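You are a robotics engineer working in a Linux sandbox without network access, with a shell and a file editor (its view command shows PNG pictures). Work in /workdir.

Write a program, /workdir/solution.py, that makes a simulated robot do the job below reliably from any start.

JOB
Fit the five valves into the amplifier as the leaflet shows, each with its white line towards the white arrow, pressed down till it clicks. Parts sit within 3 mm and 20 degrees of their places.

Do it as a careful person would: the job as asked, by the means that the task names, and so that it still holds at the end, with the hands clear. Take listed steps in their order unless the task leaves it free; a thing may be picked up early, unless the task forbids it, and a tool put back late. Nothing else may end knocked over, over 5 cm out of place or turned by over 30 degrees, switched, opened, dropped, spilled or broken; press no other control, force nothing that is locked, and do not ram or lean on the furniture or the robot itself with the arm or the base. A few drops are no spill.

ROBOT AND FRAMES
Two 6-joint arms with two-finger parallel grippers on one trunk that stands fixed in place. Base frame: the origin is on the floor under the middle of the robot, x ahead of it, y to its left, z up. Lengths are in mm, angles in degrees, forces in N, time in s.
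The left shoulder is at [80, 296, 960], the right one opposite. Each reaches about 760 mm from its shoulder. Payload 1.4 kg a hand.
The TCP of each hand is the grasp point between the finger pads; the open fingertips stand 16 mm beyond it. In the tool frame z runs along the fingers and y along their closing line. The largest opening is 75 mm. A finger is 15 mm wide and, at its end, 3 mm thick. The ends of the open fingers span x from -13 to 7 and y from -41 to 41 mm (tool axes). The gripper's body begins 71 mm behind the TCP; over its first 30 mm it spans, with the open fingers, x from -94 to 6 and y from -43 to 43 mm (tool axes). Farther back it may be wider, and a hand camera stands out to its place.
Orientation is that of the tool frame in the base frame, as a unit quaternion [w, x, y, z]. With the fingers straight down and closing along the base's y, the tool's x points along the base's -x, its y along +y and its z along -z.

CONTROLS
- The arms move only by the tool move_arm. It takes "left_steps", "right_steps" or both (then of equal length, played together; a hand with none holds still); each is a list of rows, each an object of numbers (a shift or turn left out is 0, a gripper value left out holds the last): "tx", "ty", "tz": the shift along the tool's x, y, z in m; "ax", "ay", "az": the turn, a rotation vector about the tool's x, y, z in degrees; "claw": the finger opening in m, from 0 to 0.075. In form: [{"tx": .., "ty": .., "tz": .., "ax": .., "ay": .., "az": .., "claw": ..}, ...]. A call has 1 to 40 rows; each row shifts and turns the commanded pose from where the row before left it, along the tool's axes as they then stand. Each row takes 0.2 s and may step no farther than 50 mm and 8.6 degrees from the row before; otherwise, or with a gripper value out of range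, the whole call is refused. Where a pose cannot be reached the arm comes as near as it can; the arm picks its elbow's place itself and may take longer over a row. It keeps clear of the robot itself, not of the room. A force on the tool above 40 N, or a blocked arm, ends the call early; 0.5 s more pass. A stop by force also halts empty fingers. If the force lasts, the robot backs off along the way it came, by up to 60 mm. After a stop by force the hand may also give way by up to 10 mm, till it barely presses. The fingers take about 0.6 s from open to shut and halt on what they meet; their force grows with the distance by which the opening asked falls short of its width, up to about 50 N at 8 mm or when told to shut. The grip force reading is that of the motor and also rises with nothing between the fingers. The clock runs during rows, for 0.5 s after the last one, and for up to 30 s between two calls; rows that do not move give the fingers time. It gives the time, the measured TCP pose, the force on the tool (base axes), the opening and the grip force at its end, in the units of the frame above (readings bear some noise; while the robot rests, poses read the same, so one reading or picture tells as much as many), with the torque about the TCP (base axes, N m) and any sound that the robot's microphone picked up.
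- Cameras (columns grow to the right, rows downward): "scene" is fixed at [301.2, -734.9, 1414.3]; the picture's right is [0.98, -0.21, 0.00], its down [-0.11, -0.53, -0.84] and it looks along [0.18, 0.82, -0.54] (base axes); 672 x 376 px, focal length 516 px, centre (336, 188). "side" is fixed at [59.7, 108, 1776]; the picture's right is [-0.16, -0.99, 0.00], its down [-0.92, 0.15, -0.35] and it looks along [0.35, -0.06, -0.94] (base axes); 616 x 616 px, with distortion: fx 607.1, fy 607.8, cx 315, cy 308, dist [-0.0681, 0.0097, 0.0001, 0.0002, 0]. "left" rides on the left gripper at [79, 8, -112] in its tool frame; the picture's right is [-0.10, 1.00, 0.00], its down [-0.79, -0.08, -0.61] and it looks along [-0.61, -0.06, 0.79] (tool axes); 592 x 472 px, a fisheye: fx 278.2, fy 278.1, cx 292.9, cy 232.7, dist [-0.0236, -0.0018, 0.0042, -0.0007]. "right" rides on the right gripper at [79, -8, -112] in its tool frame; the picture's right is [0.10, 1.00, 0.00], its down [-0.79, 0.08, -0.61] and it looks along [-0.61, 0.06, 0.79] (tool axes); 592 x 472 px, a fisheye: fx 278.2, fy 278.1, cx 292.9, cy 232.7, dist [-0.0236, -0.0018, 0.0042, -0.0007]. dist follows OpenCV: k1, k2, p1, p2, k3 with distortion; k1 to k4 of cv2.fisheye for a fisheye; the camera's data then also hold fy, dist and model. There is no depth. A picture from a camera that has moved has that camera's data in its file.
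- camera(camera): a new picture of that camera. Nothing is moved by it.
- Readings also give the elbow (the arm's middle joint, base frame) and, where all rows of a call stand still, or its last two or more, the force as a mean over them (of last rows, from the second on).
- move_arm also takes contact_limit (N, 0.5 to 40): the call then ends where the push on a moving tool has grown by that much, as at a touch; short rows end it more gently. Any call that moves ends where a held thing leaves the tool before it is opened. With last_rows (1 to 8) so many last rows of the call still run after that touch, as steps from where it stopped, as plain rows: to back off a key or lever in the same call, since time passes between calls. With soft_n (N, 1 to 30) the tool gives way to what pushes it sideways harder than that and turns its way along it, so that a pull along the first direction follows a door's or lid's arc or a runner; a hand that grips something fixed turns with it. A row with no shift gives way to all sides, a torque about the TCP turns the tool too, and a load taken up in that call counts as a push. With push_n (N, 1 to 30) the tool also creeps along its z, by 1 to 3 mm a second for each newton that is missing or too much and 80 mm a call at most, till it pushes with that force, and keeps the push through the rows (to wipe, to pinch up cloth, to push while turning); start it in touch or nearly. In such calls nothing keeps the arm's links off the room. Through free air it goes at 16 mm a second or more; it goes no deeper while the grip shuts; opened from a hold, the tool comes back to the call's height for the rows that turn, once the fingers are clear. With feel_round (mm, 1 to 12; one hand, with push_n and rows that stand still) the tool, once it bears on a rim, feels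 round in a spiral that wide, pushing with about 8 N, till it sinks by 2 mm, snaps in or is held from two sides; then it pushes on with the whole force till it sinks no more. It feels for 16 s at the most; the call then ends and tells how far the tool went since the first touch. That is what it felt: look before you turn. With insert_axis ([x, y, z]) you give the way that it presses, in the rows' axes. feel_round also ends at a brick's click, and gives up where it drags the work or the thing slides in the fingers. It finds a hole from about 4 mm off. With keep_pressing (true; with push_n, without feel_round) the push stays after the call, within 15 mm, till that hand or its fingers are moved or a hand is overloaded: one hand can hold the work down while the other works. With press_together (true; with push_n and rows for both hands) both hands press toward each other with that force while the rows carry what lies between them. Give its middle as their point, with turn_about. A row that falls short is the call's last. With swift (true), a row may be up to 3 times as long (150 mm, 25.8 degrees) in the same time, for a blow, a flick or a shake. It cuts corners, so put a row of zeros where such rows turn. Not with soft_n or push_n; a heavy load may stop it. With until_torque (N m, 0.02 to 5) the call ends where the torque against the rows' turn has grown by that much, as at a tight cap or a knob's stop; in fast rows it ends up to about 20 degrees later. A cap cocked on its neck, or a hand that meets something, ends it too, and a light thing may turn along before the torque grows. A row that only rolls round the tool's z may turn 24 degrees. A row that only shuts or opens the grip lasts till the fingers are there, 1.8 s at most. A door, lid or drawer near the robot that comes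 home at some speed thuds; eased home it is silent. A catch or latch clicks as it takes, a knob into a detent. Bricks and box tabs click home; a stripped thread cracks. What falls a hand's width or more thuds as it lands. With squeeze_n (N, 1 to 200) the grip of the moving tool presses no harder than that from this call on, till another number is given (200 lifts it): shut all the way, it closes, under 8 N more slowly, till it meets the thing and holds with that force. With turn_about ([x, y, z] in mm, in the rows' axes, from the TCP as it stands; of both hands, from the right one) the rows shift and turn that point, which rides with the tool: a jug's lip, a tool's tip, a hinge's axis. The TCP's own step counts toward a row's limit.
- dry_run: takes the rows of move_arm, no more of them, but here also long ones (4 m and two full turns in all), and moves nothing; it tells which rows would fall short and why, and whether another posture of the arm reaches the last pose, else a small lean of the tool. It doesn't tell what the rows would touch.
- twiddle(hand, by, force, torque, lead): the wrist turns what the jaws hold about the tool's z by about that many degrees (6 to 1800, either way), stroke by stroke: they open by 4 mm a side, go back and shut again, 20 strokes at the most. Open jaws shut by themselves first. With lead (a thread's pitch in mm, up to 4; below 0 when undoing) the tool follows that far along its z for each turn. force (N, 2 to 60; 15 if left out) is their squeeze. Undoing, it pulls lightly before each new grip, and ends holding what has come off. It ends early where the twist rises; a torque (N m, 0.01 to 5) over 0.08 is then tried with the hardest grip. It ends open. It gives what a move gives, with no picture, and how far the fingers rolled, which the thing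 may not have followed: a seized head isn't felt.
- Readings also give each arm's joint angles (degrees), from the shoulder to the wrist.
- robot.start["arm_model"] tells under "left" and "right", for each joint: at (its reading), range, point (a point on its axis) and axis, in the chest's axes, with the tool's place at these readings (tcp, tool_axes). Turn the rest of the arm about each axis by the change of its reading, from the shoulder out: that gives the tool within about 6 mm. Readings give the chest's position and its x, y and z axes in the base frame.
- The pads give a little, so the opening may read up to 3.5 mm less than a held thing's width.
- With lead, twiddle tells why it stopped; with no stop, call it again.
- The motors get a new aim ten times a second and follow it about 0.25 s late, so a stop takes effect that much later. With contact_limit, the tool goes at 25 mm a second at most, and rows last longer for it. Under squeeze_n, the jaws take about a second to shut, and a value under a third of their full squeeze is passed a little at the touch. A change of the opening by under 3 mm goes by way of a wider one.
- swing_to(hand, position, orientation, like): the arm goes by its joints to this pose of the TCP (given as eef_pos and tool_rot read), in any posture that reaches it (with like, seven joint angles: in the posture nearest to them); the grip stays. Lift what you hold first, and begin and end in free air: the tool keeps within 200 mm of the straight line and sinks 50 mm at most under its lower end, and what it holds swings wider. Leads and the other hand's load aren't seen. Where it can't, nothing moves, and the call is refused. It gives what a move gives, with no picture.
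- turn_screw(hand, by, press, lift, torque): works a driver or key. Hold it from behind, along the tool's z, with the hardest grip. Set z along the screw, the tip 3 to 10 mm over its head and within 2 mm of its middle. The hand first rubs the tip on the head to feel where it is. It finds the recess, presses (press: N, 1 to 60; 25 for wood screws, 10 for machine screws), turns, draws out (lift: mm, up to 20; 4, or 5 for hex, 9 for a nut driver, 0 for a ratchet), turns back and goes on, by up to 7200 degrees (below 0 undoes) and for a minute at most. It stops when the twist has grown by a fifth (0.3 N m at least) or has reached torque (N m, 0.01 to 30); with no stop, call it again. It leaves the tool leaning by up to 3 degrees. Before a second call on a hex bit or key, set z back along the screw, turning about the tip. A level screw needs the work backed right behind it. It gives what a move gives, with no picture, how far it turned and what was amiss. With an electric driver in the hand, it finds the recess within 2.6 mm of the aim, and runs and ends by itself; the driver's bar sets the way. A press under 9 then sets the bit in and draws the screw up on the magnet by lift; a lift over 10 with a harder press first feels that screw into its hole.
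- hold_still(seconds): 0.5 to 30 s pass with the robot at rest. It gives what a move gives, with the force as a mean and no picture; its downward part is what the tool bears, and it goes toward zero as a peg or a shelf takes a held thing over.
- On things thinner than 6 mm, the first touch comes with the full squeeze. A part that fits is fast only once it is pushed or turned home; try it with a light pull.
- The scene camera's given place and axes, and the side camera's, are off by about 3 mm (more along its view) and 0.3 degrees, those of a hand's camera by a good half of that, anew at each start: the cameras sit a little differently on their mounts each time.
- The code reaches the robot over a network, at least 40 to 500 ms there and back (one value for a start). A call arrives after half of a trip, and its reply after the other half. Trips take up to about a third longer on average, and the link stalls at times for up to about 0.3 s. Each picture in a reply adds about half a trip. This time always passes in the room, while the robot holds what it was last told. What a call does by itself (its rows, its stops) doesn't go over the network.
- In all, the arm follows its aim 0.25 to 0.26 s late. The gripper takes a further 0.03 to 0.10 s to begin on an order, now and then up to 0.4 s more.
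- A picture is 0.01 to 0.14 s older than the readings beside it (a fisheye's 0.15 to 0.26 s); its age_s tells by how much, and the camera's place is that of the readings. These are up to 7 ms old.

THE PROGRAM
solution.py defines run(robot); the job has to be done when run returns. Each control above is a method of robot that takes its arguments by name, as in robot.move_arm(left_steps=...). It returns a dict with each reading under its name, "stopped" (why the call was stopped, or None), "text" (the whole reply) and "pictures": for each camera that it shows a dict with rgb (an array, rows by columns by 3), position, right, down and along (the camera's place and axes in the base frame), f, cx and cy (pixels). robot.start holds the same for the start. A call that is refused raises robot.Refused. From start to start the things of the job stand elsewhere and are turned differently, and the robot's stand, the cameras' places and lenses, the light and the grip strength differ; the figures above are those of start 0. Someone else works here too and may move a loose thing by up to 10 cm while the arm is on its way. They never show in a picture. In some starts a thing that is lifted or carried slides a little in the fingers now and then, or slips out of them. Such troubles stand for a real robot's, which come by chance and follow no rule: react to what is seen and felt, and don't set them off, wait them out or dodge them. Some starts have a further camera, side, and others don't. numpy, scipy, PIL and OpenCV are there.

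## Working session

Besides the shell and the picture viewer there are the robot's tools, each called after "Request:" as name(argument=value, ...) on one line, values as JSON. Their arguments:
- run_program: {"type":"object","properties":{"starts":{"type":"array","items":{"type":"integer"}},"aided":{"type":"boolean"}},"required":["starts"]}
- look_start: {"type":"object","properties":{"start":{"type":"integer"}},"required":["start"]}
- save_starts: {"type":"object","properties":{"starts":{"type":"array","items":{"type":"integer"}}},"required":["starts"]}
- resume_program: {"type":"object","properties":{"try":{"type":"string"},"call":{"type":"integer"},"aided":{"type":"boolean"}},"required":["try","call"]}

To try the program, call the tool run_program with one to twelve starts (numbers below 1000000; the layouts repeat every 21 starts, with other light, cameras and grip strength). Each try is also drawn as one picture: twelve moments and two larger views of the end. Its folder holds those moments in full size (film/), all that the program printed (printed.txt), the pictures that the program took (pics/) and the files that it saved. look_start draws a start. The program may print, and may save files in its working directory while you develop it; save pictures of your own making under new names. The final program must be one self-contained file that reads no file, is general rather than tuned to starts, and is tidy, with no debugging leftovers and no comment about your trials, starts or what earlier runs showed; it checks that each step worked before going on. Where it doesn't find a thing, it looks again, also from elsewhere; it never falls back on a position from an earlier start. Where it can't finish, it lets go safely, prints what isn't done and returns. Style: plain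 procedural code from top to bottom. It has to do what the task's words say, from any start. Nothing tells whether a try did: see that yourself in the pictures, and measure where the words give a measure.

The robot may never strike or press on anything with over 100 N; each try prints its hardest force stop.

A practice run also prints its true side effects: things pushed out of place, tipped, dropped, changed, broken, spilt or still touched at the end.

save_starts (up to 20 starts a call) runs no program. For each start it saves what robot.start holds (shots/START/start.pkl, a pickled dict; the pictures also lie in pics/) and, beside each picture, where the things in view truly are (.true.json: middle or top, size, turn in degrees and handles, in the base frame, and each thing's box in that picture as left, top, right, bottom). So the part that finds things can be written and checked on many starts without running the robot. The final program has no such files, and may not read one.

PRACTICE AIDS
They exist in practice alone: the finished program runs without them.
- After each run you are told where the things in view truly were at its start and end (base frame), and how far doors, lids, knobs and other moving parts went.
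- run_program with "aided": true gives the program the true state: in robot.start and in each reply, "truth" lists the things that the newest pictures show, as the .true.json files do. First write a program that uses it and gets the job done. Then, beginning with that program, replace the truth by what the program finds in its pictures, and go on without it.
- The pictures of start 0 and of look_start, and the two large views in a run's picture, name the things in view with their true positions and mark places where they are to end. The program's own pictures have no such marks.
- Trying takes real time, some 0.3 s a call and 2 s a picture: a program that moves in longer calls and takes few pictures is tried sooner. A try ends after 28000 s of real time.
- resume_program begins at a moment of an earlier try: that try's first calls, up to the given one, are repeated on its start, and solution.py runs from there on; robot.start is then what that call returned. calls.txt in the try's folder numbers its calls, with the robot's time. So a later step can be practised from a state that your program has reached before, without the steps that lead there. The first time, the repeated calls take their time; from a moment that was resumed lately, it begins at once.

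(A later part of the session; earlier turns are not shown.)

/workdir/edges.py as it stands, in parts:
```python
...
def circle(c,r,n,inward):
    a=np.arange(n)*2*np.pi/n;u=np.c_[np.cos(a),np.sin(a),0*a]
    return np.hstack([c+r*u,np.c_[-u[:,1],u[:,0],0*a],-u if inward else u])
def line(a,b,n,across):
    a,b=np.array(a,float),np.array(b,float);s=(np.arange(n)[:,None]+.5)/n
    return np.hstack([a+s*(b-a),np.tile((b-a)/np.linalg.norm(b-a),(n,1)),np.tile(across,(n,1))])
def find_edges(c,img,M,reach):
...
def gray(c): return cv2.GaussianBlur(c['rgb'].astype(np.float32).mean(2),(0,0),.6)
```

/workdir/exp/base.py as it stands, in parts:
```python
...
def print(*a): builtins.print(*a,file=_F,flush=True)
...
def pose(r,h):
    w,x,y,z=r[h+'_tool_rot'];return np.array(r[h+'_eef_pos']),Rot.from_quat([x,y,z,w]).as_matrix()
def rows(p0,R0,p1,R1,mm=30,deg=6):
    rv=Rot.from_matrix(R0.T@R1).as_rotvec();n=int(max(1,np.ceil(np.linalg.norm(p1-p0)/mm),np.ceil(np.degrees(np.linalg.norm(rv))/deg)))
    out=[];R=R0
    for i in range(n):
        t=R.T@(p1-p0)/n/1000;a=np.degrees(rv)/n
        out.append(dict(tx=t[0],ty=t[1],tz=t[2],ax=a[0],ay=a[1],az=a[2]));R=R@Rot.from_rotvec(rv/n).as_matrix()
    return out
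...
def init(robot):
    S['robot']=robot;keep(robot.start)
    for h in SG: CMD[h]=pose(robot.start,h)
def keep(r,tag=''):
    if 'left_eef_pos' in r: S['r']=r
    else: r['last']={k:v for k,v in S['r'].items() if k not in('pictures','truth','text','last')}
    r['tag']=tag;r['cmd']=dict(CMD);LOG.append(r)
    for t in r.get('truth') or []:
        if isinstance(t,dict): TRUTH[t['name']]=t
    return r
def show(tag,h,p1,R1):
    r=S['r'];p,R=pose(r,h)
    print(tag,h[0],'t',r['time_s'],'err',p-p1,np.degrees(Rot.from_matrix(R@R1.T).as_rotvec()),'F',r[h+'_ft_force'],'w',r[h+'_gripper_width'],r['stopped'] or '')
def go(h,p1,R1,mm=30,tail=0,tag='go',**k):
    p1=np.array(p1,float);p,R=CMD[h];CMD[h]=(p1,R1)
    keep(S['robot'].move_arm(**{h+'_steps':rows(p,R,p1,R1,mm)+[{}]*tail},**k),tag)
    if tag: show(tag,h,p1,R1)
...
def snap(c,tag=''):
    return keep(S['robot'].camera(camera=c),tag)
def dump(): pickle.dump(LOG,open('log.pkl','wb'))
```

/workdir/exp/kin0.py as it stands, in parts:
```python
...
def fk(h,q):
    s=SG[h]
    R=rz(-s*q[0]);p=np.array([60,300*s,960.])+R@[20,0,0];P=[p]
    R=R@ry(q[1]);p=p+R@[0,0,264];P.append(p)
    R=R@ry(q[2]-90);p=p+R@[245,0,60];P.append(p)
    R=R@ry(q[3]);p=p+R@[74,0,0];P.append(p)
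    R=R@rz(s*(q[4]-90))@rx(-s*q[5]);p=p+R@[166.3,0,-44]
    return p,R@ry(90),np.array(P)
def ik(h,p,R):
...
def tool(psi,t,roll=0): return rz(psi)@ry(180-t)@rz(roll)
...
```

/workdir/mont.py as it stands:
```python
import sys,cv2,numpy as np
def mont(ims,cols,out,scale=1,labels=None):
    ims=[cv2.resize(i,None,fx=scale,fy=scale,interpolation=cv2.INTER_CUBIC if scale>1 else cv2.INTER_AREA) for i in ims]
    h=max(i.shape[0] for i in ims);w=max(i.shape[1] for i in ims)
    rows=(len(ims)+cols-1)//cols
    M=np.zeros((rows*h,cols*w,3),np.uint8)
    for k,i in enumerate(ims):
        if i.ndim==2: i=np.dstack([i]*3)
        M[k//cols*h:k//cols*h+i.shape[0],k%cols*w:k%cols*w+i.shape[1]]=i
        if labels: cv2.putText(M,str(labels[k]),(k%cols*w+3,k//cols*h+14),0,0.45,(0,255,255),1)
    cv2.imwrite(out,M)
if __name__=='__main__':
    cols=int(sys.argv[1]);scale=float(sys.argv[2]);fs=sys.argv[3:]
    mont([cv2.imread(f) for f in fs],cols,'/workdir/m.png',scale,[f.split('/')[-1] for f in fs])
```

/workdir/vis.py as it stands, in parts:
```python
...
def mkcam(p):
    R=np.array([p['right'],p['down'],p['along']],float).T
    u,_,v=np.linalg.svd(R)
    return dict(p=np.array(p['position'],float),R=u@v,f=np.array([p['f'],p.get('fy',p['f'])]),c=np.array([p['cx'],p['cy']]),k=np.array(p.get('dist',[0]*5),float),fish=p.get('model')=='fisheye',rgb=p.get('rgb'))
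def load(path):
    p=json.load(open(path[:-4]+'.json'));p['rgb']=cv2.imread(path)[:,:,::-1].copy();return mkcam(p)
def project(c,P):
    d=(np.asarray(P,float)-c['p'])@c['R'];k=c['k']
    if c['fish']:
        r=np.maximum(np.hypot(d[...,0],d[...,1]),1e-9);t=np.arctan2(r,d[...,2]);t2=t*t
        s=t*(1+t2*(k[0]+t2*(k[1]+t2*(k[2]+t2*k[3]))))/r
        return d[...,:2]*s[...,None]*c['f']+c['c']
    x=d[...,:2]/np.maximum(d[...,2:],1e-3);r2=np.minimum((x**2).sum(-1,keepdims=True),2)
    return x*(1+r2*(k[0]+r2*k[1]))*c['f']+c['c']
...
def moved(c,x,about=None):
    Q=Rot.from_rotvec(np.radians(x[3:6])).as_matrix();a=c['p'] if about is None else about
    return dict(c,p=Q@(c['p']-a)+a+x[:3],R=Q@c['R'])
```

```bash
cd /workdir; cat >> exp/base.py <<'E'
def joints(h): return np.delete(S['r'][h+'_joint angles'],2)
def qmeas(h): return ik(h,*pose(S['r'],h))
def qpath(h,qs,tag='',**k):
    out=[]
    for q in qs:
        p,R,_=fk(h,q);out+=rows(*CMD[h],p,R,45,8);CMD[h]=(p,R)
    keep(S['robot'].move_arm(**{h+'_steps':out},**k),tag)
E
cat > exp/e3.py <<'E'
np.set_printoptions(precision=2,suppress=True,linewidth=200,formatter={'float':lambda v:'%5.2f'%v})
def run(robot):
    init(robot);h='right'
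    go(h,(400,-130,1000),tool(0,20),tail=2)
    go(h,(520,-130,930),tool(15,45),tail=4)
    q0=ik(h,*CMD[h])
    def pr(tag): print('%-8s'%tag,'%.1f'%S['r']['time_s'],'cmd',ik(h,*CMD[h])-q0,'q',joints(h)-q0,'lag',ik(h,*CMD[h])-joints(h))
    pr('start');keep(robot.hold_still(seconds=3));pr('hold')
    sg=np.array([1,-1,1,-1,1,1])
    for a in [1,2,3,4,4,3,2,1,0,-1,-2,-2,0]:
        qpath(h,[q0+sg*a]*4);pr('all')
    sg=np.array([1,1,-1,1,-1,1])
    for a in [1,2,3,2,1,0,-1,-2,-3]:
        qpath(h,[q0+sg*a]*4);pr('all2')
    A=np.array([1,2.2,1.6,2.5,2,2])
    for sg in ([1,1,-1,1,1,1],[-1,-1,1,-1,-1,-1]):
      for rep in (1,2):
        qpath(h,[q0+np.array(sg)*4]*3);
        qpath(h,[q0+A*sg*a for a in (-1,.85,-.7,.55,-.4,.25,0) for i in range(rep)]+[q0]*2);pr('dither')
    dump()
E
cat exp/kin0.py exp/base.py exp/e3.py > solution.py
```

```text
(no output)
```

Request:
run_program(starts=[0,4])

```text
start 0: the program ran to its end; ended at 65 s after 33 calls; force stops 0; side effects: none; picture: runs/006_start0/film.png
truly, at the start (base frame, mm): small preamp valve middle [401.0, 137.0, 809.0], turned -61.0 degrees; small preamp valve middle [394.0, 247.0, 809.0], turned -116.0 degrees; brown based power valve middle [315.0, 124.0, 803.0], turned 92.0 degrees; brown based power valve middle [598.0, 198.0, 776.0], turned 101.0 degrees; tall rectifier valve middle [344.0, 37.0, 814.0], turned 103.0 degrees; valve rack middle [443.0, 198.0, 774.0], turned -86.0 degrees; valve amplifier middle [550.0, -150.0, 815.0], turned -90.0 degrees; memory stick middle [595.0, 335.0, 764.0], turned 70.0 degrees
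truly, at the end (base frame, mm): small preamp valve middle [401.0, 137.0, 809.0], turned -61.0 degrees; small preamp valve middle [394.0, 247.0, 809.0], turned -116.0 degrees; brown based power valve middle [315.0, 124.0, 803.0], turned 92.0 degrees; brown based power valve middle [598.0, 198.0, 776.0], turned 101.0 degrees; tall rectifier valve middle [344.0, 37.0, 814.0], turned 103.0 degrees; valve amplifier middle [550.0, -150.0, 815.0], turned -90.0 degrees; amplifier leaflet middle [775.0, -90.0, 893.0], turned -90.0 degrees; drive pedal footswitch middle [594.0, -365.0, 806.0], slid to -0.0 (shut 0.0, open 2.0); valve rack middle [443.0, 198.0, 774.0], turned -86.0 degrees; drive gain knob middle [666.0, -348.0, 803.0], turned to 135.0 degrees (shut 0.0, open 270.0); drive pedal middle [630.0, -365.0, 778.0], turned -90.0 degrees; drive tone knob middle [666.0, -382.0, 803.0], turned to 135.0 degrees (shut 0.0, open 270.0); patch lead plug middle [699.0, -381.0, 778.0], turned -90.0 degrees; echo pedal footswitch middle [594.0, -485.0, 806.0], slid to -0.0 (shut 0.0, open 2.0); echo time knob middle [666.0, -468.0, 803.0], turned to 135.0 degrees (shut 0.0, open 270.0); memory stick middle [595.0, 335.0, 764.0], turned 70.0 degrees
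truly, parts that move: drive pedal footswitch slides from 0 (shut) to 2 (open) mm: -0 at the start, -0 to -0 on the way, -0 at the end; drive gain knob turns from 0 (shut) to 270 (open) degrees: 135 at the start, 135 to 135 on the way, 135 at the end; drive tone knob turns from 0 (shut) to 270 (open) degrees: 135 at the start, 135 to 135 on the way, 135 at the end; echo pedal footswitch slides from 0 (shut) to 2 (open) mm: -0 at the start, -0 to -0 on the way, -0 at the end; echo time knob turns from 0 (shut) to 270 (open) degrees: 135 at the start, 135 to 135 on the way, 135 at the end

start 4: the program ran to its end; ended at 60 s after 33 calls; force stops 0; side effects: none; picture: runs/006_start4/film.png
truly, at the start (base frame, mm): small preamp valve middle [383.0, 136.0, 809.0], turned -70.0 degrees; small preamp valve middle [392.0, 246.0, 809.0], turned -125.0 degrees; brown based power valve middle [387.0, 312.0, 803.0], turned -130.0 degrees; brown based power valve middle [548.0, 225.0, 803.0], turned -38.0 degrees; tall rectifier valve middle [533.0, 300.0, 814.0], turned -111.0 degrees; valve rack middle [432.0, 190.0, 774.0], turned -95.0 degrees; memory stick middle [595.0, 335.0, 764.0], turned 70.0 degrees; valve amplifier middle [550.0, -150.0, 815.0], turned -90.0 degrees; computer mouse middle [147.0, 593.0, 783.0], turned 8.0 degrees; mouse button middle [135.0, 616.0, 794.0], slid to -0.0 (shut 0.0, open 1.0); scroll wheel middle [147.0, 629.0, 786.0], turned to 0.0 degrees (shut 0.0, open 360.0)
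truly, at the end (base frame, mm): small preamp valve middle [383.0, 136.0, 809.0], turned -70.0 degrees; small preamp valve middle [392.0, 246.0, 809.0], turned -125.0 degrees; brown based power valve middle [387.0, 312.0, 803.0], turned -130.0 degrees; brown based power valve middle [548.0, 225.0, 803.0], turned -38.0 degrees; tall rectifier valve middle [533.0, 300.0, 814.0], turned -111.0 degrees; valve amplifier middle [550.0, -150.0, 815.0], turned -90.0 degrees; amplifier leaflet middle [775.0, -90.0, 893.0], turned -90.0 degrees; drive pedal footswitch middle [594.0, -365.0, 806.0], slid to -0.0 (shut 0.0, open 2.0); drive gain knob middle [666.0, -348.0, 803.0], turned to 135.0 degrees (shut 0.0, open 270.0); valve rack middle [432.0, 190.0, 774.0], turned -95.0 degrees; drive pedal middle [630.0, -365.0, 778.0], turned -90.0 degrees; drive tone knob middle [666.0, -382.0, 803.0], turned to 135.0 degrees (shut 0.0, open 270.0); patch lead plug middle [699.0, -381.0, 778.0], turned -90.0 degrees; memory stick middle [595.0, 335.0, 764.0], turned 70.0 degrees; echo pedal footswitch middle [594.0, -485.0, 806.0], slid to -0.0 (shut 0.0, open 2.0); echo time knob middle [666.0, -468.0, 803.0], turned to 135.0 degrees (shut 0.0, open 270.0)
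truly, parts that move: mouse button slides from 0 (shut) to 1 (open) mm: -0 at the start, -0 to -0 on the way, -0 at the end; scroll wheel turns from 0 (shut) to 360 (open) degrees: 0 at the start, 0 to 0 on the way, 0 at the end; drive pedal footswitch slides from 0 (shut) to 2 (open) mm: -0 at the start, -0 to -0 on the way, -0 at the end; drive gain knob turns from 0 (shut) to 270 (open) degrees: 135 at the start, 135 to 135 on the way, 135 at the end; drive tone knob turns from 0 (shut) to 270 (open) degrees: 135 at the start, 135 to 135 on the way, 135 at the end; echo pedal footswitch slides from 0 (shut) to 2 (open) mm: -0 at the start, -0 to -0 on the way, -0 at the end; echo time knob turns from 0 (shut) to 270 (open) degrees: 135 at the start, 135 to 135 on the way, 135 at the end
```

```bash
cd /workdir/runs; cat 006_start0/log.txt; cut -c1-14,100-200 006_start4/log.txt
```

```text
go r t 2.3 err [-1.10  3.50 -4.90] [ 0.04  1.58 -0.23] F [3.9, 3.0, 3.6] w 74.8 
go r t 5.0 err [-0.40  1.70  8.70] [-0.02 -0.54 -0.37] F [1.2, 1.8, 2.7] w 74.8 
start    5.0 cmd [ 0.00  0.00  0.00  0.00  0.00  0.00] q [ 0.39 -0.75 -0.83  1.20  0.67  0.36] lag [-0.39  0.75  0.83 -1.20 -0.67 -0.36]
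hold     8.8 cmd [ 0.00  0.00  0.00  0.00  0.00  0.00] q [ 0.39 -0.75 -0.73  1.10  0.67  0.36] lag [-0.39  0.75  0.73 -1.10 -0.67 -0.36]
all      10.4 cmd [ 1.00 -1.00  1.00 -1.00  1.00  1.00] q [ 0.69 -0.75  0.17  0.10  0.77  0.46] lag [ 0.31 -0.25  0.83 -1.10  0.23  0.54]
all      12.1 cmd [ 2.00 -2.00  2.00 -2.00  2.00  2.00] q [ 1.49 -0.85  0.97 -0.60  1.17  1.26] lag [ 0.51 -1.15  1.03 -1.40  0.83  0.74]
all      13.7 cmd [ 3.00 -3.00  3.00 -3.00  3.00  3.00] q [ 2.49 -1.45  1.97 -1.50  2.17  2.36] lag [ 0.51 -1.55  1.03 -1.50  0.83  0.64]
all      15.4 cmd [ 4.00 -4.00  4.00 -4.00  4.00  4.00] q [ 3.59 -2.85  3.37 -3.10  3.17  3.46] lag [ 0.41 -1.15  0.63 -0.90  0.83  0.54]
all      17.0 cmd [ 4.00 -4.00  4.00 -4.00  4.00  4.00] q [ 3.59 -2.85  3.47 -3.10  3.17  3.46] lag [ 0.41 -1.15  0.53 -0.90  0.83  0.54]
all      18.6 cmd [ 3.00 -3.00  3.00 -3.00  3.00  3.00] q [ 3.19 -2.75  3.37 -3.10  3.07  3.36] lag [-0.19 -0.25 -0.37  0.10 -0.07 -0.36]
all      20.3 cmd [ 2.00 -2.00  2.00 -2.00  2.00  2.00] q [ 2.19 -2.65  2.97 -2.80  2.37  2.56] lag [-0.19  0.65 -0.97  0.80 -0.37 -0.56]
all      21.9 cmd [ 1.00 -1.00  1.00 -1.00  1.00  1.00] q [ 1.19 -2.25  2.37 -2.30  1.57  1.46] lag [-0.19  1.25 -1.37  1.30 -0.57 -0.46]
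all      23.6 cmd [ 0.00 -0.00  0.00 -0.00  0.00  0.00] q [ 0.29 -1.05  0.87 -0.70  0.57  0.36] lag [-0.29  1.05 -0.87  0.70 -0.57 -0.36]
all      25.2 cmd [-1.00  1.00 -1.00  1.00 -1.00 -1.00] q [-0.61 -0.15  0.17 -0.00 -0.33 -0.44] lag [-0.39  1.15 -1.17  1.00 -0.67 -0.56]
all      26.8 cmd [-2.00  2.00 -2.00  2.00 -2.00 -2.00] q [-1.61  0.75 -0.83  1.10 -1.43 -1.74] lag [-0.39  1.25 -1.17  0.90 -0.57 -0.26]
all      28.5 cmd [-2.00  2.00 -2.00  2.00 -2.00 -2.00] q [-1.61  0.75 -0.93  1.20 -1.43 -1.74] lag [-0.39  1.25 -1.07  0.80 -0.57 -0.26]
all      30.1 cmd [ 0.00 -0.00  0.00 -0.00  0.00  0.00] q [-0.41  0.65 -0.63  1.00 -0.63 -0.84] lag [ 0.41 -0.65  0.63 -1.00  0.63  0.84]
all2     31.8 cmd [ 1.00  1.00 -1.00  1.00 -1.00  1.00] q [ 0.59  0.65 -0.63  1.10 -0.83  0.16] lag [ 0.41  0.35 -0.37 -0.10 -0.17  0.84]
all2     33.4 cmd [ 2.00  2.00 -2.00  2.00 -2.00  2.00] q [ 1.59  0.85 -1.23  1.60 -1.33  1.26] lag [ 0.41  1.15 -0.77  0.40 -0.67  0.74]
all2     35.1 cmd [ 3.00  3.00 -3.00  3.00 -3.00  3.00] q [ 2.79  1.65 -1.73  2.00 -2.23  2.46] lag [ 0.21  1.35 -1.27  1.00 -0.77  0.54]
all2     36.7 cmd [ 2.00  2.00 -2.00  2.00 -2.00  2.00] q [ 2.39  1.65 -1.73  2.00 -2.03  2.36] lag [-0.39  0.35 -0.27  0.00  0.03 -0.36]
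all2     38.3 cmd [ 1.00  1.00 -1.00  1.00 -1.00  1.00] q [ 1.29  1.55 -1.73  2.00 -1.73  1.56] lag [-0.29 -0.55  0.73 -1.00  0.73 -0.56]
all2     40.0 cmd [ 0.00 -0.00  0.00 -0.00  0.00  0.00] q [ 0.29  1.25 -0.63  1.10 -0.73  0.56] lag [-0.29 -1.25  0.63 -1.10  0.73 -0.56]
all2     41.6 cmd [-1.00 -1.00  1.00 -1.00  1.00 -1.00] q [-0.61  0.35  0.27 -0.00  0.37 -0.34] lag [-0.39 -1.35  0.73 -1.00  0.63 -0.66]
all2     43.3 cmd [-2.00 -2.00  2.00 -2.00  2.00 -2.00] q [-1.61 -0.65  1.37 -1.20  1.47 -1.34] lag [-0.39 -1.35  0.63 -0.80  0.53 -0.66]
all2     45.0 cmd [-3.00 -3.00  3.00 -3.00  3.00 -3.00] q [-2.71 -1.75  2.27 -1.80  2.17 -2.14] lag [-0.29 -1.25  0.73 -1.20  0.83 -0.86]
dither   49.3 cmd [ 0.00 -0.00  0.00 -0.00  0.00  0.00] q [-0.01  0.95 -0.43  0.50  0.57  0.26] lag [ 0.01 -0.95  0.43 -0.50 -0.57 -0.26]
dither   54.8 cmd [ 0.00 -0.00  0.00 -0.00  0.00  0.00] q [-0.01 -0.05  0.07  0.10  0.17  0.06] lag [ 0.01  0.05 -0.07 -0.10 -0.17 -0.06]
dither   58.9 cmd [ 0.00 -0.00  0.00 -0.00  0.00  0.00] q [-0.01 -0.75  0.77 -0.40 -0.43 -0.24] lag [ 0.01  0.75 -0.77  0.40  0.43  0.24]
dither   64.4 cmd [ 0.00 -0.00  0.00 -0.00  0.00  0.00] q [-0.11  0.15 -0.13  0.20 -0.03 -0.24] lag [ 0.11 -0.15  0.13 -0.20  0.03  0.24]
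go r t 2.3 err
go r t 4.8 err
start    4.8 c[-0.19  0.85  0.93 -1.80 -0.57 -0.66]
hold     8.4 c[-0.19  0.85  0.93 -1.80 -0.57 -0.66]
all      10.0  [ 0.31 -0.05  0.63 -1.00  0.33  0.24]
all      11.5  [ 0.41 -1.05  1.23 -1.60  0.73  0.64]
all      13.0  [ 0.41 -1.35  0.63 -1.00  0.73  0.44]
all      14.5  [ 0.31 -1.35  0.53 -0.90  0.43  0.54]
all      16.0  [ 0.31 -1.35  0.53 -0.90  0.43  0.54]
all      17.5  [-0.19 -0.35 -0.47  0.10 -0.37 -0.36]
all      19.0  [-0.29  0.55 -1.37  1.00 -0.87 -0.66]
all      20.5  [-0.29  1.35 -1.57  1.20 -0.77 -0.56]
all      22.0  [-0.09  1.35 -1.57  1.00 -0.27 -0.56]
all      23.5  [-0.19  1.15 -1.27  0.70 -0.47 -0.46]
all      25.0  [-0.19  1.25 -1.27  0.80 -0.37 -0.36]
all      26.5  [-0.09  1.25 -1.27  0.80 -0.37 -0.36]
all      28.0  [ 0.41 -0.65  0.73 -1.10  0.73  0.54]
all2     29.5  [ 0.31  0.35 -0.27 -0.20 -0.17  0.74]
all2     31.0  [ 0.31  1.25 -1.17  0.60 -0.67  0.44]
all2     32.5  [ 0.21  1.45 -1.47  0.70 -0.67  0.34]
all2     34.0  [-0.19  0.55 -0.47 -0.30  0.23 -0.56]
all2     35.6  [-0.19 -0.45  0.53 -1.20  0.63 -0.66]
all2     37.1  [-0.19 -1.35  0.73 -1.30  0.53 -0.56]
all2     38.6  [-0.19 -1.45  1.03 -1.50  0.53 -0.46]
all2     40.1  [-0.19 -1.45  1.33 -1.70  0.53 -0.56]
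all2     41.6  [-0.09 -1.35  1.03 -1.60  0.63 -0.56]
dither   45.6  [-0.19 -0.65  0.13 -0.60 -0.47 -0.36]
dither   50.8  [ 0.01  0.15 -0.27 -0.20 -0.07  0.04]
dither   54.6  [-0.09  0.85 -0.87  0.20  0.33  0.24]
dither   59.8  [ 0.11 -0.15 -0.07 -0.50  0.03 -0.06]
```

```bash
cd /workdir
cat > t4.py <<'E'
from edges import *
import sys
def amp_model(g):
    M=[]
    for i in range(5):
        b=i>1;c=np.array([g[0],g[1+i],g[6+b]])
        M+=[circle(c,g[8+2*b],28,True),circle(c,g[9+2*b],20,False)]
        tip,l,r=[g[12],g[1+i],g[15]],[g[13],g[1+i]+g[14],g[15]],[g[13],g[1+i]-g[14],g[15]]
        M+=[line(tip,l,7,[0,-1,0])[2:-1],line(tip,r,7,[0,1,0])[2:-1],line(l,r,5,[1,0,0])[1:-1]]
    return np.vstack(M)
G=np.array([-20,100,58,8,-44,-97,807.2,811.4,11.5,7.07,16.1,10.6,-38.4,-54.3,5.26,800])
def shift_search(c,M,n=36):
    g=np.log(gray(c)+15);g=cv2.GaussianBlur(g,(0,0),.8)
    gx,gy=cv2.Sobel(g,cv2.CV_32F,1,0)/8,cv2.Sobel(g,cv2.CV_32F,0,1)/8;m=np.hypot(gx,gy)+.04;F=np.dstack([gx/m,gy/m])
    F=cv2.GaussianBlur(F,(0,0),1.)
    best=(-9,)
    for a in np.arange(-6,6.1,.5):
      for b in np.arange(-6,6.1,.5):
        for roll in(-2,0,2):
            c2=moved(c,np.r_[0,0,0,c['R']@[a,b,roll]])
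            uv=project(c2,M[:,:3])
            if a==-6 and b==-6:
                t=project(c2,M[:,:3]+.1*M[:,3:6])-uv;t/=np.linalg.norm(t,axis=1,keepdims=True)+1e-9
                nn=np.c_[-t[:,1],t[:,0]];nn*=np.where(((project(c2,M[:,:3]+.1*M[:,6:9])-uv)*nn).sum(1)<0,-1,1)[:,None]
            u=np.clip(uv.round().astype(int),0,[591,471]);s=(F[u[:,1],u[:,0]]*nn).sum()/len(M)
            if s>best[0]: best=(s,c2)
    return best[1]
def fit(c0,M,c=None):
    c=c or c0;g=gray(c)
    for reach in [5,4,3,2,1.5,1.5]:
        q,n,w=find_edges(c,g,M,reach)
        s=least_squares(lambda x:np.r_[((project(moved(c,x,M[:,:3].mean(0)),M[:,:3])-q)*n).sum(1)*(w>6),x*.1],np.zeros(6),loss='cauchy',f_scale=.2+.2*reach)
        c=moved(c,s.x,M[:,:3].mean(0))
    return c,((np.abs(s.fun[:-6])<.5)&(w>6)).mean()
if __name__=='__main__':
  np.set_printoptions(formatter={'float':lambda v:'%6.2f'%v})
  for d,A in [('005_start3',(650,-100)),('005_start6',(600,-50)),('005_start7',(550,-150))]:
    L=pickle.load(open(f'runs/{d}/log.pkl','rb'));M=amp_model(G);M[:,:2]+=A;print(d)
    for r in L[1:]:
        if 'right' not in r['pictures']: continue
        c=mkcam(r['pictures']['right']);c2,ok=fit(c,M,shift_search(c,M))
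        Q=c2['R']@c['R'].T;p=np.array(r['last']['right_eef_pos'])
        print('%.2f'%ok,'rot',np.degrees(Rot.from_matrix(Q).as_rotvec()),'tcp',Q@(p-c['p'])+c2['p']-p,np.delete(r['last']['right_joint angles'],2))
E
python3 t4.py
```

```text
005_start3
0.65 rot [  0.23   1.04   2.47] tcp [  7.02   0.75  -5.06] [ 27.50  17.20  80.70  65.50  98.30  26.70]
0.73 rot [ -1.41   0.39   1.98] tcp [  1.42  -2.18 -12.72] [ 20.30  41.80  74.00  21.50  91.30   1.20]
0.73 rot [ -1.18  -0.60   2.39] tcp [  4.31   0.14  -9.87] [ 20.00  43.30  72.10  18.20  89.50  -0.50]
0.46 rot [ -1.40  -0.59   1.92] tcp [  4.57  -3.54 -11.74] [ 26.70  50.70  65.20  15.10  88.30  -1.50]
0.48 rot [ -1.48  -0.75   1.85] tcp [  5.21  -3.80 -11.96] [ 26.90  52.30  63.50  13.60  87.50  -2.10]
0.67 rot [ -1.20   0.19   2.58] tcp [  3.97  -1.42 -10.69] [ 14.80  43.10  75.00  19.90 106.10  16.70]
0.68 rot [ -1.17   0.67   2.16] tcp [  2.88  -2.05 -12.06] [ 14.80  41.50  74.30  22.40 107.60  18.70]
0.75 rot [ -0.59  -0.66   2.29] tcp [  7.86   0.10 -10.06] [ 22.30  57.60  30.20  59.60 102.00  19.10]
0.71 rot [ -0.75   0.26   2.36] tcp [  3.98  -1.62 -12.67] [ 22.40  59.20  31.40  62.00 100.50  19.70]
0.71 rot [ -1.55   1.48   2.17] tcp [  2.24  -3.25 -13.55] [ 27.80  47.50  70.80  21.00 126.00  32.00]
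0.71 rot [ -1.60   1.03   1.91] tcp [  3.52  -3.09 -12.94] [ 28.20  45.80  71.80  18.20 128.10  32.80]
0.69 rot [ -1.46  -0.36   0.14] tcp [  6.31  -8.21 -11.25] [ 20.50  44.80  71.80  18.50  98.30   7.50]
0.73 rot [ -1.34  -0.14   1.97] tcp [  4.64  -3.09 -11.50] [ 20.70  44.80  71.80  18.80  95.00   4.70]
0.71 rot [ -1.34  -0.19   1.99] tcp [  4.52  -3.12 -11.50] [ 20.70  44.90  71.80  19.20  95.00   4.70]
0.71 rot [ -1.32  -0.15   2.03] tcp [  4.64  -3.11 -11.55] [ 20.70  44.80  71.80  19.20  95.00   4.70]
0.72 rot [ -1.35  -0.15   1.98] tcp [  4.77  -3.27 -11.69] [ 20.70  44.80  71.80  19.20  95.00   4.70]
0.71 rot [ -1.32  -0.11   1.99] tcp [  4.89  -3.44 -11.66] [ 20.80  44.70  71.90  19.20  95.00   4.70]
0.69 rot [ -1.32  -0.17   2.01] tcp [  4.68  -3.39 -11.65] [ 21.00  44.70  71.90  19.20  95.00   4.70]
0.71 rot [ -1.32  -0.22   2.01] tcp [  4.56  -3.24 -11.70] [ 21.00  44.70  71.90  19.20  95.00   4.70]
0.69 rot [ -1.33  -0.20   2.10] tcp [  4.15  -2.38 -11.70] [ 20.90  44.70  71.90  19.20  95.00   4.70]
0.73 rot [ -1.37  -0.22   2.09] tcp [  4.08  -2.23 -11.63] [ 20.90  44.70  72.40  19.20  94.90   4.70]
0.72 rot [ -1.30  -0.06   2.21] tcp [  3.71  -1.71 -11.61] [ 20.80  44.70  73.10  18.90  94.70   4.70]
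0.73 rot [ -1.30  -0.13   2.14] tcp [  4.06  -1.90 -11.59] [ 20.90  44.70  73.10  18.70  94.70   4.70]
0.71 rot [ -1.29  -0.09   2.17] tcp [  4.03  -1.64 -11.73] [ 20.80  44.60  73.10  18.80  94.60   4.70]
005_start6
0.55 rot [ -2.35   1.82   0.21] tcp [  6.78   0.12  -5.88] [ 27.60  17.10  81.00  65.60  98.70  26.90]
0.71 rot [ -2.61   2.83  -1.44] tcp [ -4.72  -4.28 -18.52] [ 27.90  36.30  84.20  17.90  96.40   6.80]
0.70 rot [ -1.89   1.09  -0.80] tcp [  1.55   1.27 -13.26] [ 27.70  37.10  82.70  14.20  95.10   5.10]
0.51 rot [ -1.99   1.13  -1.42] tcp [  1.93  -3.68 -14.87] [ 34.30  46.10  72.80  11.90  94.00   3.70]
0.47 rot [ -2.06   1.24  -1.30] tcp [  1.48  -2.74 -17.25] [ 34.30  47.90  72.10   9.60  93.20   2.50]
0.57 rot [ -2.04   1.07   0.24] tcp [  1.87   5.02 -13.83] [ 22.60  36.50  85.40  17.40 111.20  22.90]
0.61 rot [ -2.06   1.60  -0.41] tcp [  0.61   3.01 -14.17] [ 22.50  34.40  85.70  20.30 112.60  24.50]
0.71 rot [ -1.49  -1.13  -0.83] tcp [ 11.69   1.71  -9.12] [ 29.70  47.40  49.40  52.90 105.30  25.80]
0.70 rot [ -2.60   1.82  -0.34] tcp [  0.33  -3.20 -15.64] [ 29.90  49.10  48.30  56.80 104.10  26.50]
0.21 rot [ -0.08   2.82   1.16] tcp [ -8.17   0.47 -10.76] [ 35.60  44.30  74.70  25.00 130.90  39.40]
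0.65 rot [ -2.22   0.72  -0.87] tcp [  2.51  -0.68 -13.29] [ 36.10  42.70  76.00  21.70 133.60  40.80]
0.65 rot [ -2.61   0.92  -5.12] tcp [  2.18  -8.36 -14.92] [ 28.50  39.10  81.40  17.80 103.40  13.00]
0.68 rot [ -2.15   1.35  -1.04] tcp [  0.93  -1.48 -15.66] [ 28.40  39.10  81.40  17.40 100.00  10.10]
0.69 rot [ -2.13   1.32  -0.95] tcp [  0.82  -1.09 -15.55] [ 28.40  39.10  81.40  17.40  99.90  10.00]
0.69 rot [ -2.09   1.27  -0.99] tcp [  1.02  -1.73 -15.64] [ 28.40  39.10  81.40  17.40  99.90  10.00]
0.66 rot [ -2.11   1.35  -0.99] tcp [  1.24  -1.75 -15.74] [ 28.50  39.10  81.40  17.40  99.90  10.00]
0.66 rot [ -2.10   1.28  -1.01] tcp [  1.24  -1.84 -15.60] [ 28.50  39.00  81.40  17.30  99.90  10.00]
0.66 rot [ -2.15   1.30  -1.06] tcp [  1.32  -1.98 -15.48] [ 28.50  39.00  81.40  17.30  99.90  10.10]
0.69 rot [ -2.13   1.28  -1.03] tcp [  1.30  -1.78 -15.67] [ 28.50  39.00  81.40  17.30  99.90  10.10]
0.64 rot [ -2.13   1.39  -0.98] tcp [  1.00  -1.43 -15.62] [ 28.50  39.00  81.60  17.20  99.90  10.00]
0.66 rot [ -2.12   1.58  -0.94] tcp [  1.42  -1.22 -14.95] [ 28.50  38.90  82.20  16.40  99.90  10.00]
0.66 rot [ -2.15   1.61  -0.98] tcp [  1.02  -1.72 -15.68] [ 28.50  38.90  82.90  15.50  99.90  10.00]
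0.68 rot [ -2.08   1.30  -0.96] tcp [  1.06  -1.29 -15.53] [ 28.50  38.90  82.90  15.40  99.90  10.00]
0.68 rot [ -2.11   1.35  -1.02] tcp [  1.19  -1.42 -15.81] [ 28.60  38.90  82.90  15.40  99.90  10.00]
005_start7
0.72 rot [  1.98   2.82  -1.89] tcp [  8.45   0.88 -10.31] [ 27.80  17.30  80.50  65.70  98.60  26.80]
0.73 rot [  2.12   3.90  -1.15] tcp [  0.57  -1.39 -15.20] [ 18.20  18.90 108.50   9.40  89.80   0.10]
0.72 rot [  2.47   2.14  -0.30] tcp [  5.03   0.99 -11.67] [ 18.20  19.40 109.90   5.30  88.20  -1.90]
0.57 rot [  1.92   2.99  -0.49] tcp [  4.12  -3.24 -13.48] [ 26.90  27.00 106.10  -2.30  88.10  -1.90]
0.44 rot [  1.86   2.97  -0.55] tcp [  4.99  -3.37 -13.82] [ 27.00  28.00 105.30  -3.80  87.50  -1.90]
0.66 rot [  2.44   1.76  -0.06] tcp [  6.28   0.74 -14.25] [ 11.60  20.00 110.20   7.50 104.30  14.40]
0.67 rot [  2.69   1.65  -0.32] tcp [  6.80   0.70 -13.84] [ 11.30  18.20 110.50   8.40 105.10  15.80]
0.75 rot [  2.58   0.98  -1.39] tcp [ 11.05  -0.96 -10.79] [ 21.30  22.80  89.90  36.40 101.20  18.10]
0.74 rot [  2.22   2.07  -1.42] tcp [  5.92  -1.64 -13.01] [ 21.20  24.70  87.90  39.10 100.20  18.80]
0.69 rot [  2.20   2.20   0.07] tcp [  6.60  -3.19 -16.13] [ 28.10  22.60 108.70   7.00 125.90  32.20]
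0.73 rot [  2.18   1.51  -0.26] tcp [  8.79  -3.85 -15.27] [ 28.60  22.50 109.70   3.50 128.60  33.20]
0.67 rot [  2.06   2.10  -3.36] tcp [  6.82  -6.39 -13.73] [ 19.10  20.80 110.10   4.80  96.50   6.10]
0.70 rot [  2.37   2.47  -0.67] tcp [  4.93  -1.02 -13.75] [ 19.00  20.80 110.10   5.00  93.20   3.50]
0.68 rot [  2.29   2.54  -0.73] tcp [  4.09  -1.05 -14.05] [ 18.90  20.90 109.90   5.40  93.20   3.40]
0.73 rot [  2.36   2.40  -0.70] tcp [  4.91  -1.37 -13.42] [ 19.00  20.80 109.70   5.40  93.20   3.40]
0.68 rot [  2.36   2.51  -0.76] tcp [  5.46  -2.01 -13.72] [ 19.10  20.80 109.70   5.40  93.20   3.40]
0.67 rot [  2.37   2.41  -0.76] tcp [  5.43  -2.35 -13.67] [ 19.10  20.80 109.70   5.40  93.20   3.40]
0.69 rot [  2.36   2.43  -0.78] tcp [  5.37  -2.06 -13.73] [ 19.30  20.80 109.70   5.40  93.30   3.50]
0.70 rot [  2.36   2.40  -0.76] tcp [  5.26  -1.82 -13.73] [ 19.30  20.80 109.70   5.40  93.20   3.50]
0.68 rot [  2.36   2.42  -0.62] tcp [  5.07  -0.75 -13.80] [ 19.20  20.70 109.70   5.40  93.20   3.40]
0.69 rot [  2.36   2.43  -0.64] tcp [  5.15  -0.91 -13.55] [ 19.20  20.70 109.70   5.40  93.20   3.40]
0.70 rot [  2.34   2.48  -0.57] tcp [  4.68  -0.68 -13.34] [ 19.10  20.80 110.00   4.90  93.20   3.40]
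0.67 rot [  2.34   2.36  -0.60] tcp [  4.82  -0.59 -13.43] [ 19.20  20.70 110.00   4.70  93.20   3.40]
0.71 rot [  2.34   2.41  -0.60] tcp [  4.85  -0.52 -13.62] [ 19.10  20.70 110.00   4.90  93.20   3.40]
```

```bash
cd /workdir
cat >> exp/base.py <<'E'
PLAY=np.array([.35,1.25,.9,1.,.6,.55])
def settle(h,p,R,tag='settle',**k):
    q=ik(h,np.array(p,float),R);A=PLAY*[2,1.7,-1.9,2.2,2.2,2.2]
    qpath(h,[q+A*a for a in (1,-.85,.7,-.55,.4,-.25,0) for i in range(2)]+[q],tag,**k)
    if tag: show(tag,h,p,R)
def creep(h,p,R,n=2,tail=3,tag='creep',**k):
    q=ik(h,np.array(p,float),R);q0=qmeas(h);d=q-q0;s=PLAY*np.clip(d/.15,-1,1)
    qpath(h,[q0+s+d*(i+1)/n for i in range(n)]+[q+s]*tail,tag,**k)
    if tag: show(tag,h,p,R)
def claw(h,w,n=3,**k):
    keep(S['robot'].move_arm(**{h+'_steps':[{'claw':w/1000}]*n},**k),'claw');r=S['r'];print('claw',w,r[h+'_gripper_width'],r[h+'_gripper_force'],r['stopped'] or '')
def truth(r,name,near):
    T=[t for t in r['truth'] if name in t['name']]
    return min(T,key=lambda t:np.linalg.norm(np.array(t['centre'][:2])-near[:2])) if T else None
def tr(r,name,near):
    t=truth(r,name,np.array(near));print('   TRUE',t and [t.get(k) for k in('centre','yaw','tilt','foot_top_z')]);return t
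def extra():
    r=S['r'];print('   ',{k:v for k,v in r.items() if not k.startswith(('left','right','chest')) and k not in('pictures','truth','text','cmd','tag','time_s')})
E
sed -n '/^def mkcam/,/^def ortho/p' vis.py | sed '$d' > exp/cam0.py
cat > exp/e4.py <<'E'
def aim(h,name,near,H,rad):
    "offset (read - true) of a standing valve from its truth box"
    r=snap(h,'aim '+name);t=truth(r,name,np.array(near));c=mkcam(r['pictures'][h]);b=np.array(t['box'],float)
    a=np.linspace(0,6.28,24);z0,z1=t['foot_top_z']
    P=np.array([[t['centre'][0]+k*rad*np.cos(x),t['centre'][1]+k*rad*np.sin(x),z] for x in a for z,k in((z0,.6),(z0+12,.8),(z1-rad,1),(z1-3,.4))])
    from scipy.optimize import least_squares
    def f(x):
        u=project(c,P+x);return np.r_[np.r_[u.min(0),u.max(0)]-b,x*.05]
    s=least_squares(f,np.zeros(3));print('aim',s.x,s.fun[:4],b);return s.x
def run(robot):
    init(robot);h='left'
    go('right',(400,-200,1000),tool(20,30),tail=1)
    for name,xy,zg,H,rad,psi,spot in [('small',(383,136),824,56,10.5,-20,(400,-90)),('power',(387,312),825,87,16,0,(400,-20)),('rect',(533,300),842,108,21.5,0,(410,55))]:
        R=tool(psi,35);p=np.array([*xy,zg],float)
        go(h,(p[0]-40,p[1],980),R);claw(h,60 if rad<20 else 75)
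        go(h,p-R[:,2]*70+(0,0,10),R,tail=3);o=aim(h,name,p,H,rad)
        settle(h,p+o-R[:,2]*35,R);o=aim(h,name,p,H,rad)
        creep(h,p+o,R,n=4);aim(h,name,p,H,rad)
        claw(h,0,5,squeeze_n=25);tr(snap(h,'gripped'),name,p)
        go(h,CMD[h][0]+(0,0,30),R,mm=10,tail=2);tr(snap(h,'lifted'),name,p)
        go(h,CMD[h][0]+(0,0,80),R)
        R2=tool(-10,35);go(h,(520,60,950),R2,tail=3);snap(h,'leaflet')
        go('right',(450,-10,900),tool(60,50),tail=3);snap('right','sideview')
        go('right',(400,-250,1000),tool(20,30))
        R2=tool(-50,35);z=zg-(21 if rad<11 else 0)+o[2];p2=np.array([*spot,z])
        go(h,p2+(0,0,130),R2);go(h,p2+(0,0,25),R2,tail=2);settle(h,p2+(0,0,15),R2);t=tr(snap(h,'over spot'),name,p2)
        creep(h,p2+(0,0,15-(t['foot_top_z'][0]-760)-2),R2,n=5);tr(snap(h,'down'),name,p2)
        claw(h,75,5);tr(snap(h,'released'),name,p2)
        go(h,CMD[h][0]-R2[:,2]*60+(0,0,20),R2,mm=15,tail=2);tr(snap(h,'back'),name,p2)
        go(h,CMD[h][0]+(0,0,90),R2)
    dump()
E
cat exp/kin0.py exp/cam0.py exp/base.py exp/e4.py > solution.py
```

```text
(no output)
```

Request:
run_program(starts=[4], aided=true)

```text
start 4: the program crashed; ended at 8 s after 5 calls; force stops 0; side effects: none; picture: runs/007_start4/film.png
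truly, at the start (base frame, mm): small preamp valve middle [383.0, 136.0, 809.0], turned -70.0 degrees; small preamp valve middle [392.0, 246.0, 809.0], turned -125.0 degrees; brown based power valve middle [387.0, 312.0, 803.0], turned -130.0 degrees; brown based power valve middle [548.0, 225.0, 803.0], turned -38.0 degrees; tall rectifier valve middle [533.0, 300.0, 814.0], turned -111.0 degrees; valve rack middle [432.0, 190.0, 774.0], turned -95.0 degrees; memory stick middle [595.0, 335.0, 764.0], turned 70.0 degrees; valve amplifier middle [550.0, -150.0, 815.0], turned -90.0 degrees; computer mouse middle [147.0, 593.0, 783.0], turned 8.0 degrees; mouse button middle [135.0, 616.0, 794.0], slid to -0.0 (shut 0.0, open 1.0); scroll wheel middle [147.0, 629.0, 786.0], turned to 0.0 degrees (shut 0.0, open 360.0)
truly, at the end (base frame, mm): small preamp valve middle [383.0, 136.0, 809.0], turned -70.0 degrees; small preamp valve middle [392.0, 246.0, 809.0], turned -125.0 degrees; brown based power valve middle [387.0, 312.0, 803.0], turned -130.0 degrees; brown based power valve middle [548.0, 225.0, 803.0], turned -38.0 degrees; tall rectifier valve middle [533.0, 300.0, 814.0], turned -111.0 degrees; valve rack middle [432.0, 190.0, 774.0], turned -95.0 degrees; valve amplifier middle [550.0, -150.0, 815.0], turned -90.0 degrees; drive pedal footswitch middle [594.0, -365.0, 806.0], slid to -0.0 (shut 0.0, open 2.0); memory stick middle [595.0, 335.0, 764.0], turned 70.0 degrees; drive pedal middle [630.0, -365.0, 778.0], turned -90.0 degrees; drive gain knob middle [666.0, -348.0, 803.0], turned to 135.0 degrees (shut 0.0, open 270.0); drive tone knob middle [666.0, -382.0, 803.0], turned to 135.0 degrees (shut 0.0, open 270.0); echo pedal footswitch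 middle [594.0, -485.0, 806.0], slid to -0.0 (shut 0.0, open 2.0); amplifier leaflet middle [775.0, -90.0, 893.0], turned -90.0 degrees; patch lead plug middle [699.0, -381.0, 778.0], turned -90.0 degrees; echo time knob middle [666.0, -468.0, 803.0], turned to 135.0 degrees (shut 0.0, open 270.0)
truly, parts that move: mouse button slides from 0 (shut) to 1 (open) mm: -0 at the start, -0 to -0 on the way, -0 at the end; scroll wheel turns from 0 (shut) to 360 (open) degrees: 0 at the start, 0 to 0 on the way, 0 at the end; drive pedal footswitch slides from 0 (shut) to 2 (open) mm: -0 at the start, -0 to -0 on the way, -0 at the end; drive gain knob turns from 0 (shut) to 270 (open) degrees: 135 at the start, 135 to 135 on the way, 135 at the end; drive tone knob turns from 0 (shut) to 270 (open) degrees: 135 at the start, 135 to 135 on the way, 135 at the end; echo pedal footswitch slides from 0 (shut) to 2 (open) mm: -0 at the start, -0 to -0 on the way, -0 at the end; echo time knob turns from 0 (shut) to 270 (open) degrees: 135 at the start, 135 to 135 on the way, 135 at the end
Traceback (most recent call last):
  File "solution.py", line 143, in run
    go(h,p-R[:,2]*70+(0,0,10),R,tail=3);o=aim(h,name,p,H,rad)
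                                          ~~~^^^^^^^^^^^^^^^^
  File "solution.py", line 130, in aim
    r=snap(h,'aim '+name);t=truth(r,name,np.array(near));c=mkcam(r['pictures'][h]);b=np.array(t['box'],float)
                                                                                              ~^^^^^^^
KeyError: 'box'
```

```bash
cd /workdir/runs; grep -v '^go' 007_start4/log.txt | cut -c1-130; ls 007_start4/pics/*.png | xargs -n1 basename | tr '\n' ' '
```

```text
claw 60 59.7 0.1 
000_left.png 000_right.png 000_scene.png 000_side.png 006_left.png 
```

```bash
cd /workdir; python3 - <<'E'
import pickle
L=pickle.load(open('runs/005_start7/log.pkl','rb'))
for r in L[:6]:
    print(list(r['pictures']),[k for k in r if not k.startswith(('left','right'))])
r=[r for r in L[1:] if 'right' in r['pictures']][0]
print(r['truth'][:3]); print(r['pictures']['right'].keys())
E
ls runs/005_start7/pics | head -12
```

```text
['scene', 'right', 'left', 'side'] ['stopped', 'text', 'time_s', 'chest position', 'chest axes', 'truth', 'pictures', 'arm_model', 'tag', 'cmd']
[] ['stopped', 'text', 'time_s', 'chest position', 'chest axes', 'truth', 'pictures', 'tag', 'cmd']
['right'] ['stopped', 'text', 'taken', 'truth', 'pictures', 'last', 'tag', 'cmd']
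['scene'] ['stopped', 'text', 'taken', 'truth', 'pictures', 'last', 'tag', 'cmd']
[] ['stopped', 'text', 'time_s', 'chest position', 'chest axes', 'truth', 'pictures', 'tag', 'cmd']
['right'] ['stopped', 'text', 'taken', 'truth', 'pictures', 'last', 'tag', 'cmd']
[{'name': 'small preamp valve', 'centre': [397.0, 117.0, 809.0], 'size': [21.0, 21.0, 56.0], 'yaw': -65.0, 'tilt': 0, 'foot_top_z': [781.0, 837.0]}, {'name': 'small preamp valve', 'centre': [397.0, 227.0, 809.0], 'size': [21.0, 21.0, 56.0], 'yaw': -120.0, 'tilt': 0, 'foot_top_z': [781.0, 837.0]}, {'name': 'brown based power valve', 'centre': [326.0, 117.0, 803.0], 'size': [32.0, 32.0, 87.0], 'yaw': -40.0, 'tilt': 0, 'foot_top_z': [760.0, 847.0]}]
dict_keys(['position', 'right', 'down', 'along', 'f', 'cx', 'cy', 'fy', 'dist', 'model', 'age_s', 'rgb'])
000_left.json
000_left.png
000_right.json
000_right.png
000_scene.json
000_scene.png
000_side.json
000_side.png
002_right.json
002_right.png
003_scene.json
003_scene.png
```

```bash
cd /workdir; cat > exp/e5.py <<'E'
def run(robot):
    init(robot);h='left'
    go('right',(350,-150,1000),tool(30,30),tail=1)
    go(h,(340,130,1000),tool(0,0),tail=1)
    go('right',(330,-60,1040),tool(90,50),tail=3);snap('right','side75');snap(h,'own75')
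    claw(h,0,5);snap('right','side0');snap(h,'own0');claw(h,32,5);snap(h,'own32')
    go(h,(340,130,1000),tool(-90,0),tail=3);snap('right','front32')
    claw(h,75,5);snap('right','front75')
    go('right',(400,-250,1000),tool(20,30));go(h,(340,130,1000),tool(0,20))
    for name,xy,zg,psis in [('small',(383,136),824,(-20,-70)),('power',(387,312),825,(0,50)),('rect',(533,300),842,(0,50)),('power',(548,225),825,(-30,))]:
      for psi in psis:
        R=tool(psi,40);p=np.array([*xy,zg+10],float)
        go(h,(*(p-R[:,2]*70)[:2],980),R)
        go(h,p-R[:,2]*60+(0,0,20),R,tail=3);snap(h,name)
        go(h,p,R,mm=15,tail=3);snap(h,name)
        go(h,p+(0,0,120),R)
    dump()
E
cat exp/kin0.py exp/cam0.py exp/base.py exp/e5.py > solution.py
```

```text
(no output)
```

Request:
run_program(starts=[4], aided=true)

```text
start 4: the program ran to its end; ended at 92 s after 58 calls; force stops 0; side effects: none; picture: runs/008_start4/film.png
truly, at the start (base frame, mm): small preamp valve middle [383.0, 136.0, 809.0], turned -70.0 degrees; small preamp valve middle [392.0, 246.0, 809.0], turned -125.0 degrees; brown based power valve middle [387.0, 312.0, 803.0], turned -130.0 degrees; brown based power valve middle [548.0, 225.0, 803.0], turned -38.0 degrees; tall rectifier valve middle [533.0, 300.0, 814.0], turned -111.0 degrees; valve rack middle [432.0, 190.0, 774.0], turned -95.0 degrees; memory stick middle [595.0, 335.0, 764.0], turned 70.0 degrees; valve amplifier middle [550.0, -150.0, 815.0], turned -90.0 degrees; computer mouse middle [147.0, 593.0, 783.0], turned 8.0 degrees; mouse button middle [135.0, 616.0, 794.0], slid to -0.0 (shut 0.0, open 1.0); scroll wheel middle [147.0, 629.0, 786.0], turned to 0.0 degrees (shut 0.0, open 360.0)
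truly, at the end (base frame, mm): small preamp valve middle [383.0, 136.0, 809.0], turned -70.0 degrees; small preamp valve middle [392.0, 246.0, 809.0], turned -125.0 degrees; brown based power valve middle [387.0, 312.0, 803.0], turned -130.0 degrees; brown based power valve middle [548.0, 225.0, 803.0], turned -38.0 degrees; tall rectifier valve middle [533.0, 300.0, 814.0], turned -111.0 degrees; valve rack middle [432.0, 190.0, 774.0], turned -95.0 degrees; memory stick middle [595.0, 335.0, 764.0], turned 70.0 degrees; valve amplifier middle [550.0, -150.0, 815.0], turned -90.0 degrees; guitar pick middle [680.0, 399.0, 760.0], turned 0.0 degrees; guitar pick middle [755.0, 319.0, 764.0], turned 0.0 degrees; pick tin middle [770.0, 320.0, 772.0], turned 0.0 degrees; guitar pick middle [726.0, 387.0, 760.0], turned 70.0 degrees; drive pedal footswitch middle [594.0, -365.0, 806.0], slid to -0.0 (shut 0.0, open 2.0); guitar pick middle [785.0, 321.0, 764.0], turned -180.0 degrees; guitar pick middle [771.0, 401.0, 760.0], turned 140.0 degrees; drive pedal middle [630.0, -365.0, 778.0], turned -90.0 degrees
truly, parts that move: mouse button slides from 0 (shut) to 1 (open) mm: -0 at the start, -0 to -0 on the way, -0 at the end; scroll wheel turns from 0 (shut) to 360 (open) degrees: 0 at the start, 0 to 0 on the way, 0 at the end; drive pedal footswitch slides from 0 (shut) to 2 (open) mm: -0 at the start, -0 to -0 on the way, -0 at the end; drive gain knob turns from 0 (shut) to 270 (open) degrees: 135 at the start, 135 to 135 on the way, 135 at the end; drive tone knob turns from 0 (shut) to 270 (open) degrees: 135 at the start, 135 to 135 on the way, 135 at the end; echo pedal footswitch slides from 0 (shut) to 2 (open) mm: -0 at the start, -0 to -0 on the way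, -0 at the end; echo time knob turns from 0 (shut) to 270 (open) degrees: 135 at the start, 135 to 135 on the way, 135 at the end
```

```bash
cd /workdir; cat > t5.py <<'E'
from vis import *
L=pickle.load(open('runs/008_start4/log.pkl','rb'))
P=[r for r in L[1:] if r['pictures']]
g=lambda r:(255*(list(r['pictures'].values())[0]['rgb'][::-1,::-1,::-1]/255.)**.65).astype(np.uint8)
mont([g(r) for r in P[:7] if r['tag']!='own75'],3,'m1.png',1.1,[r['tag'] for r in P[:7] if r['tag']!='own75'])
mont([g(r)[190:470,215:385] for r in P[7:][1::2]],4,'m.png',2.7,[r['tag'] for r in P[7:][1::2]])
E
python3 t5.py
```

```text
(no output)
```

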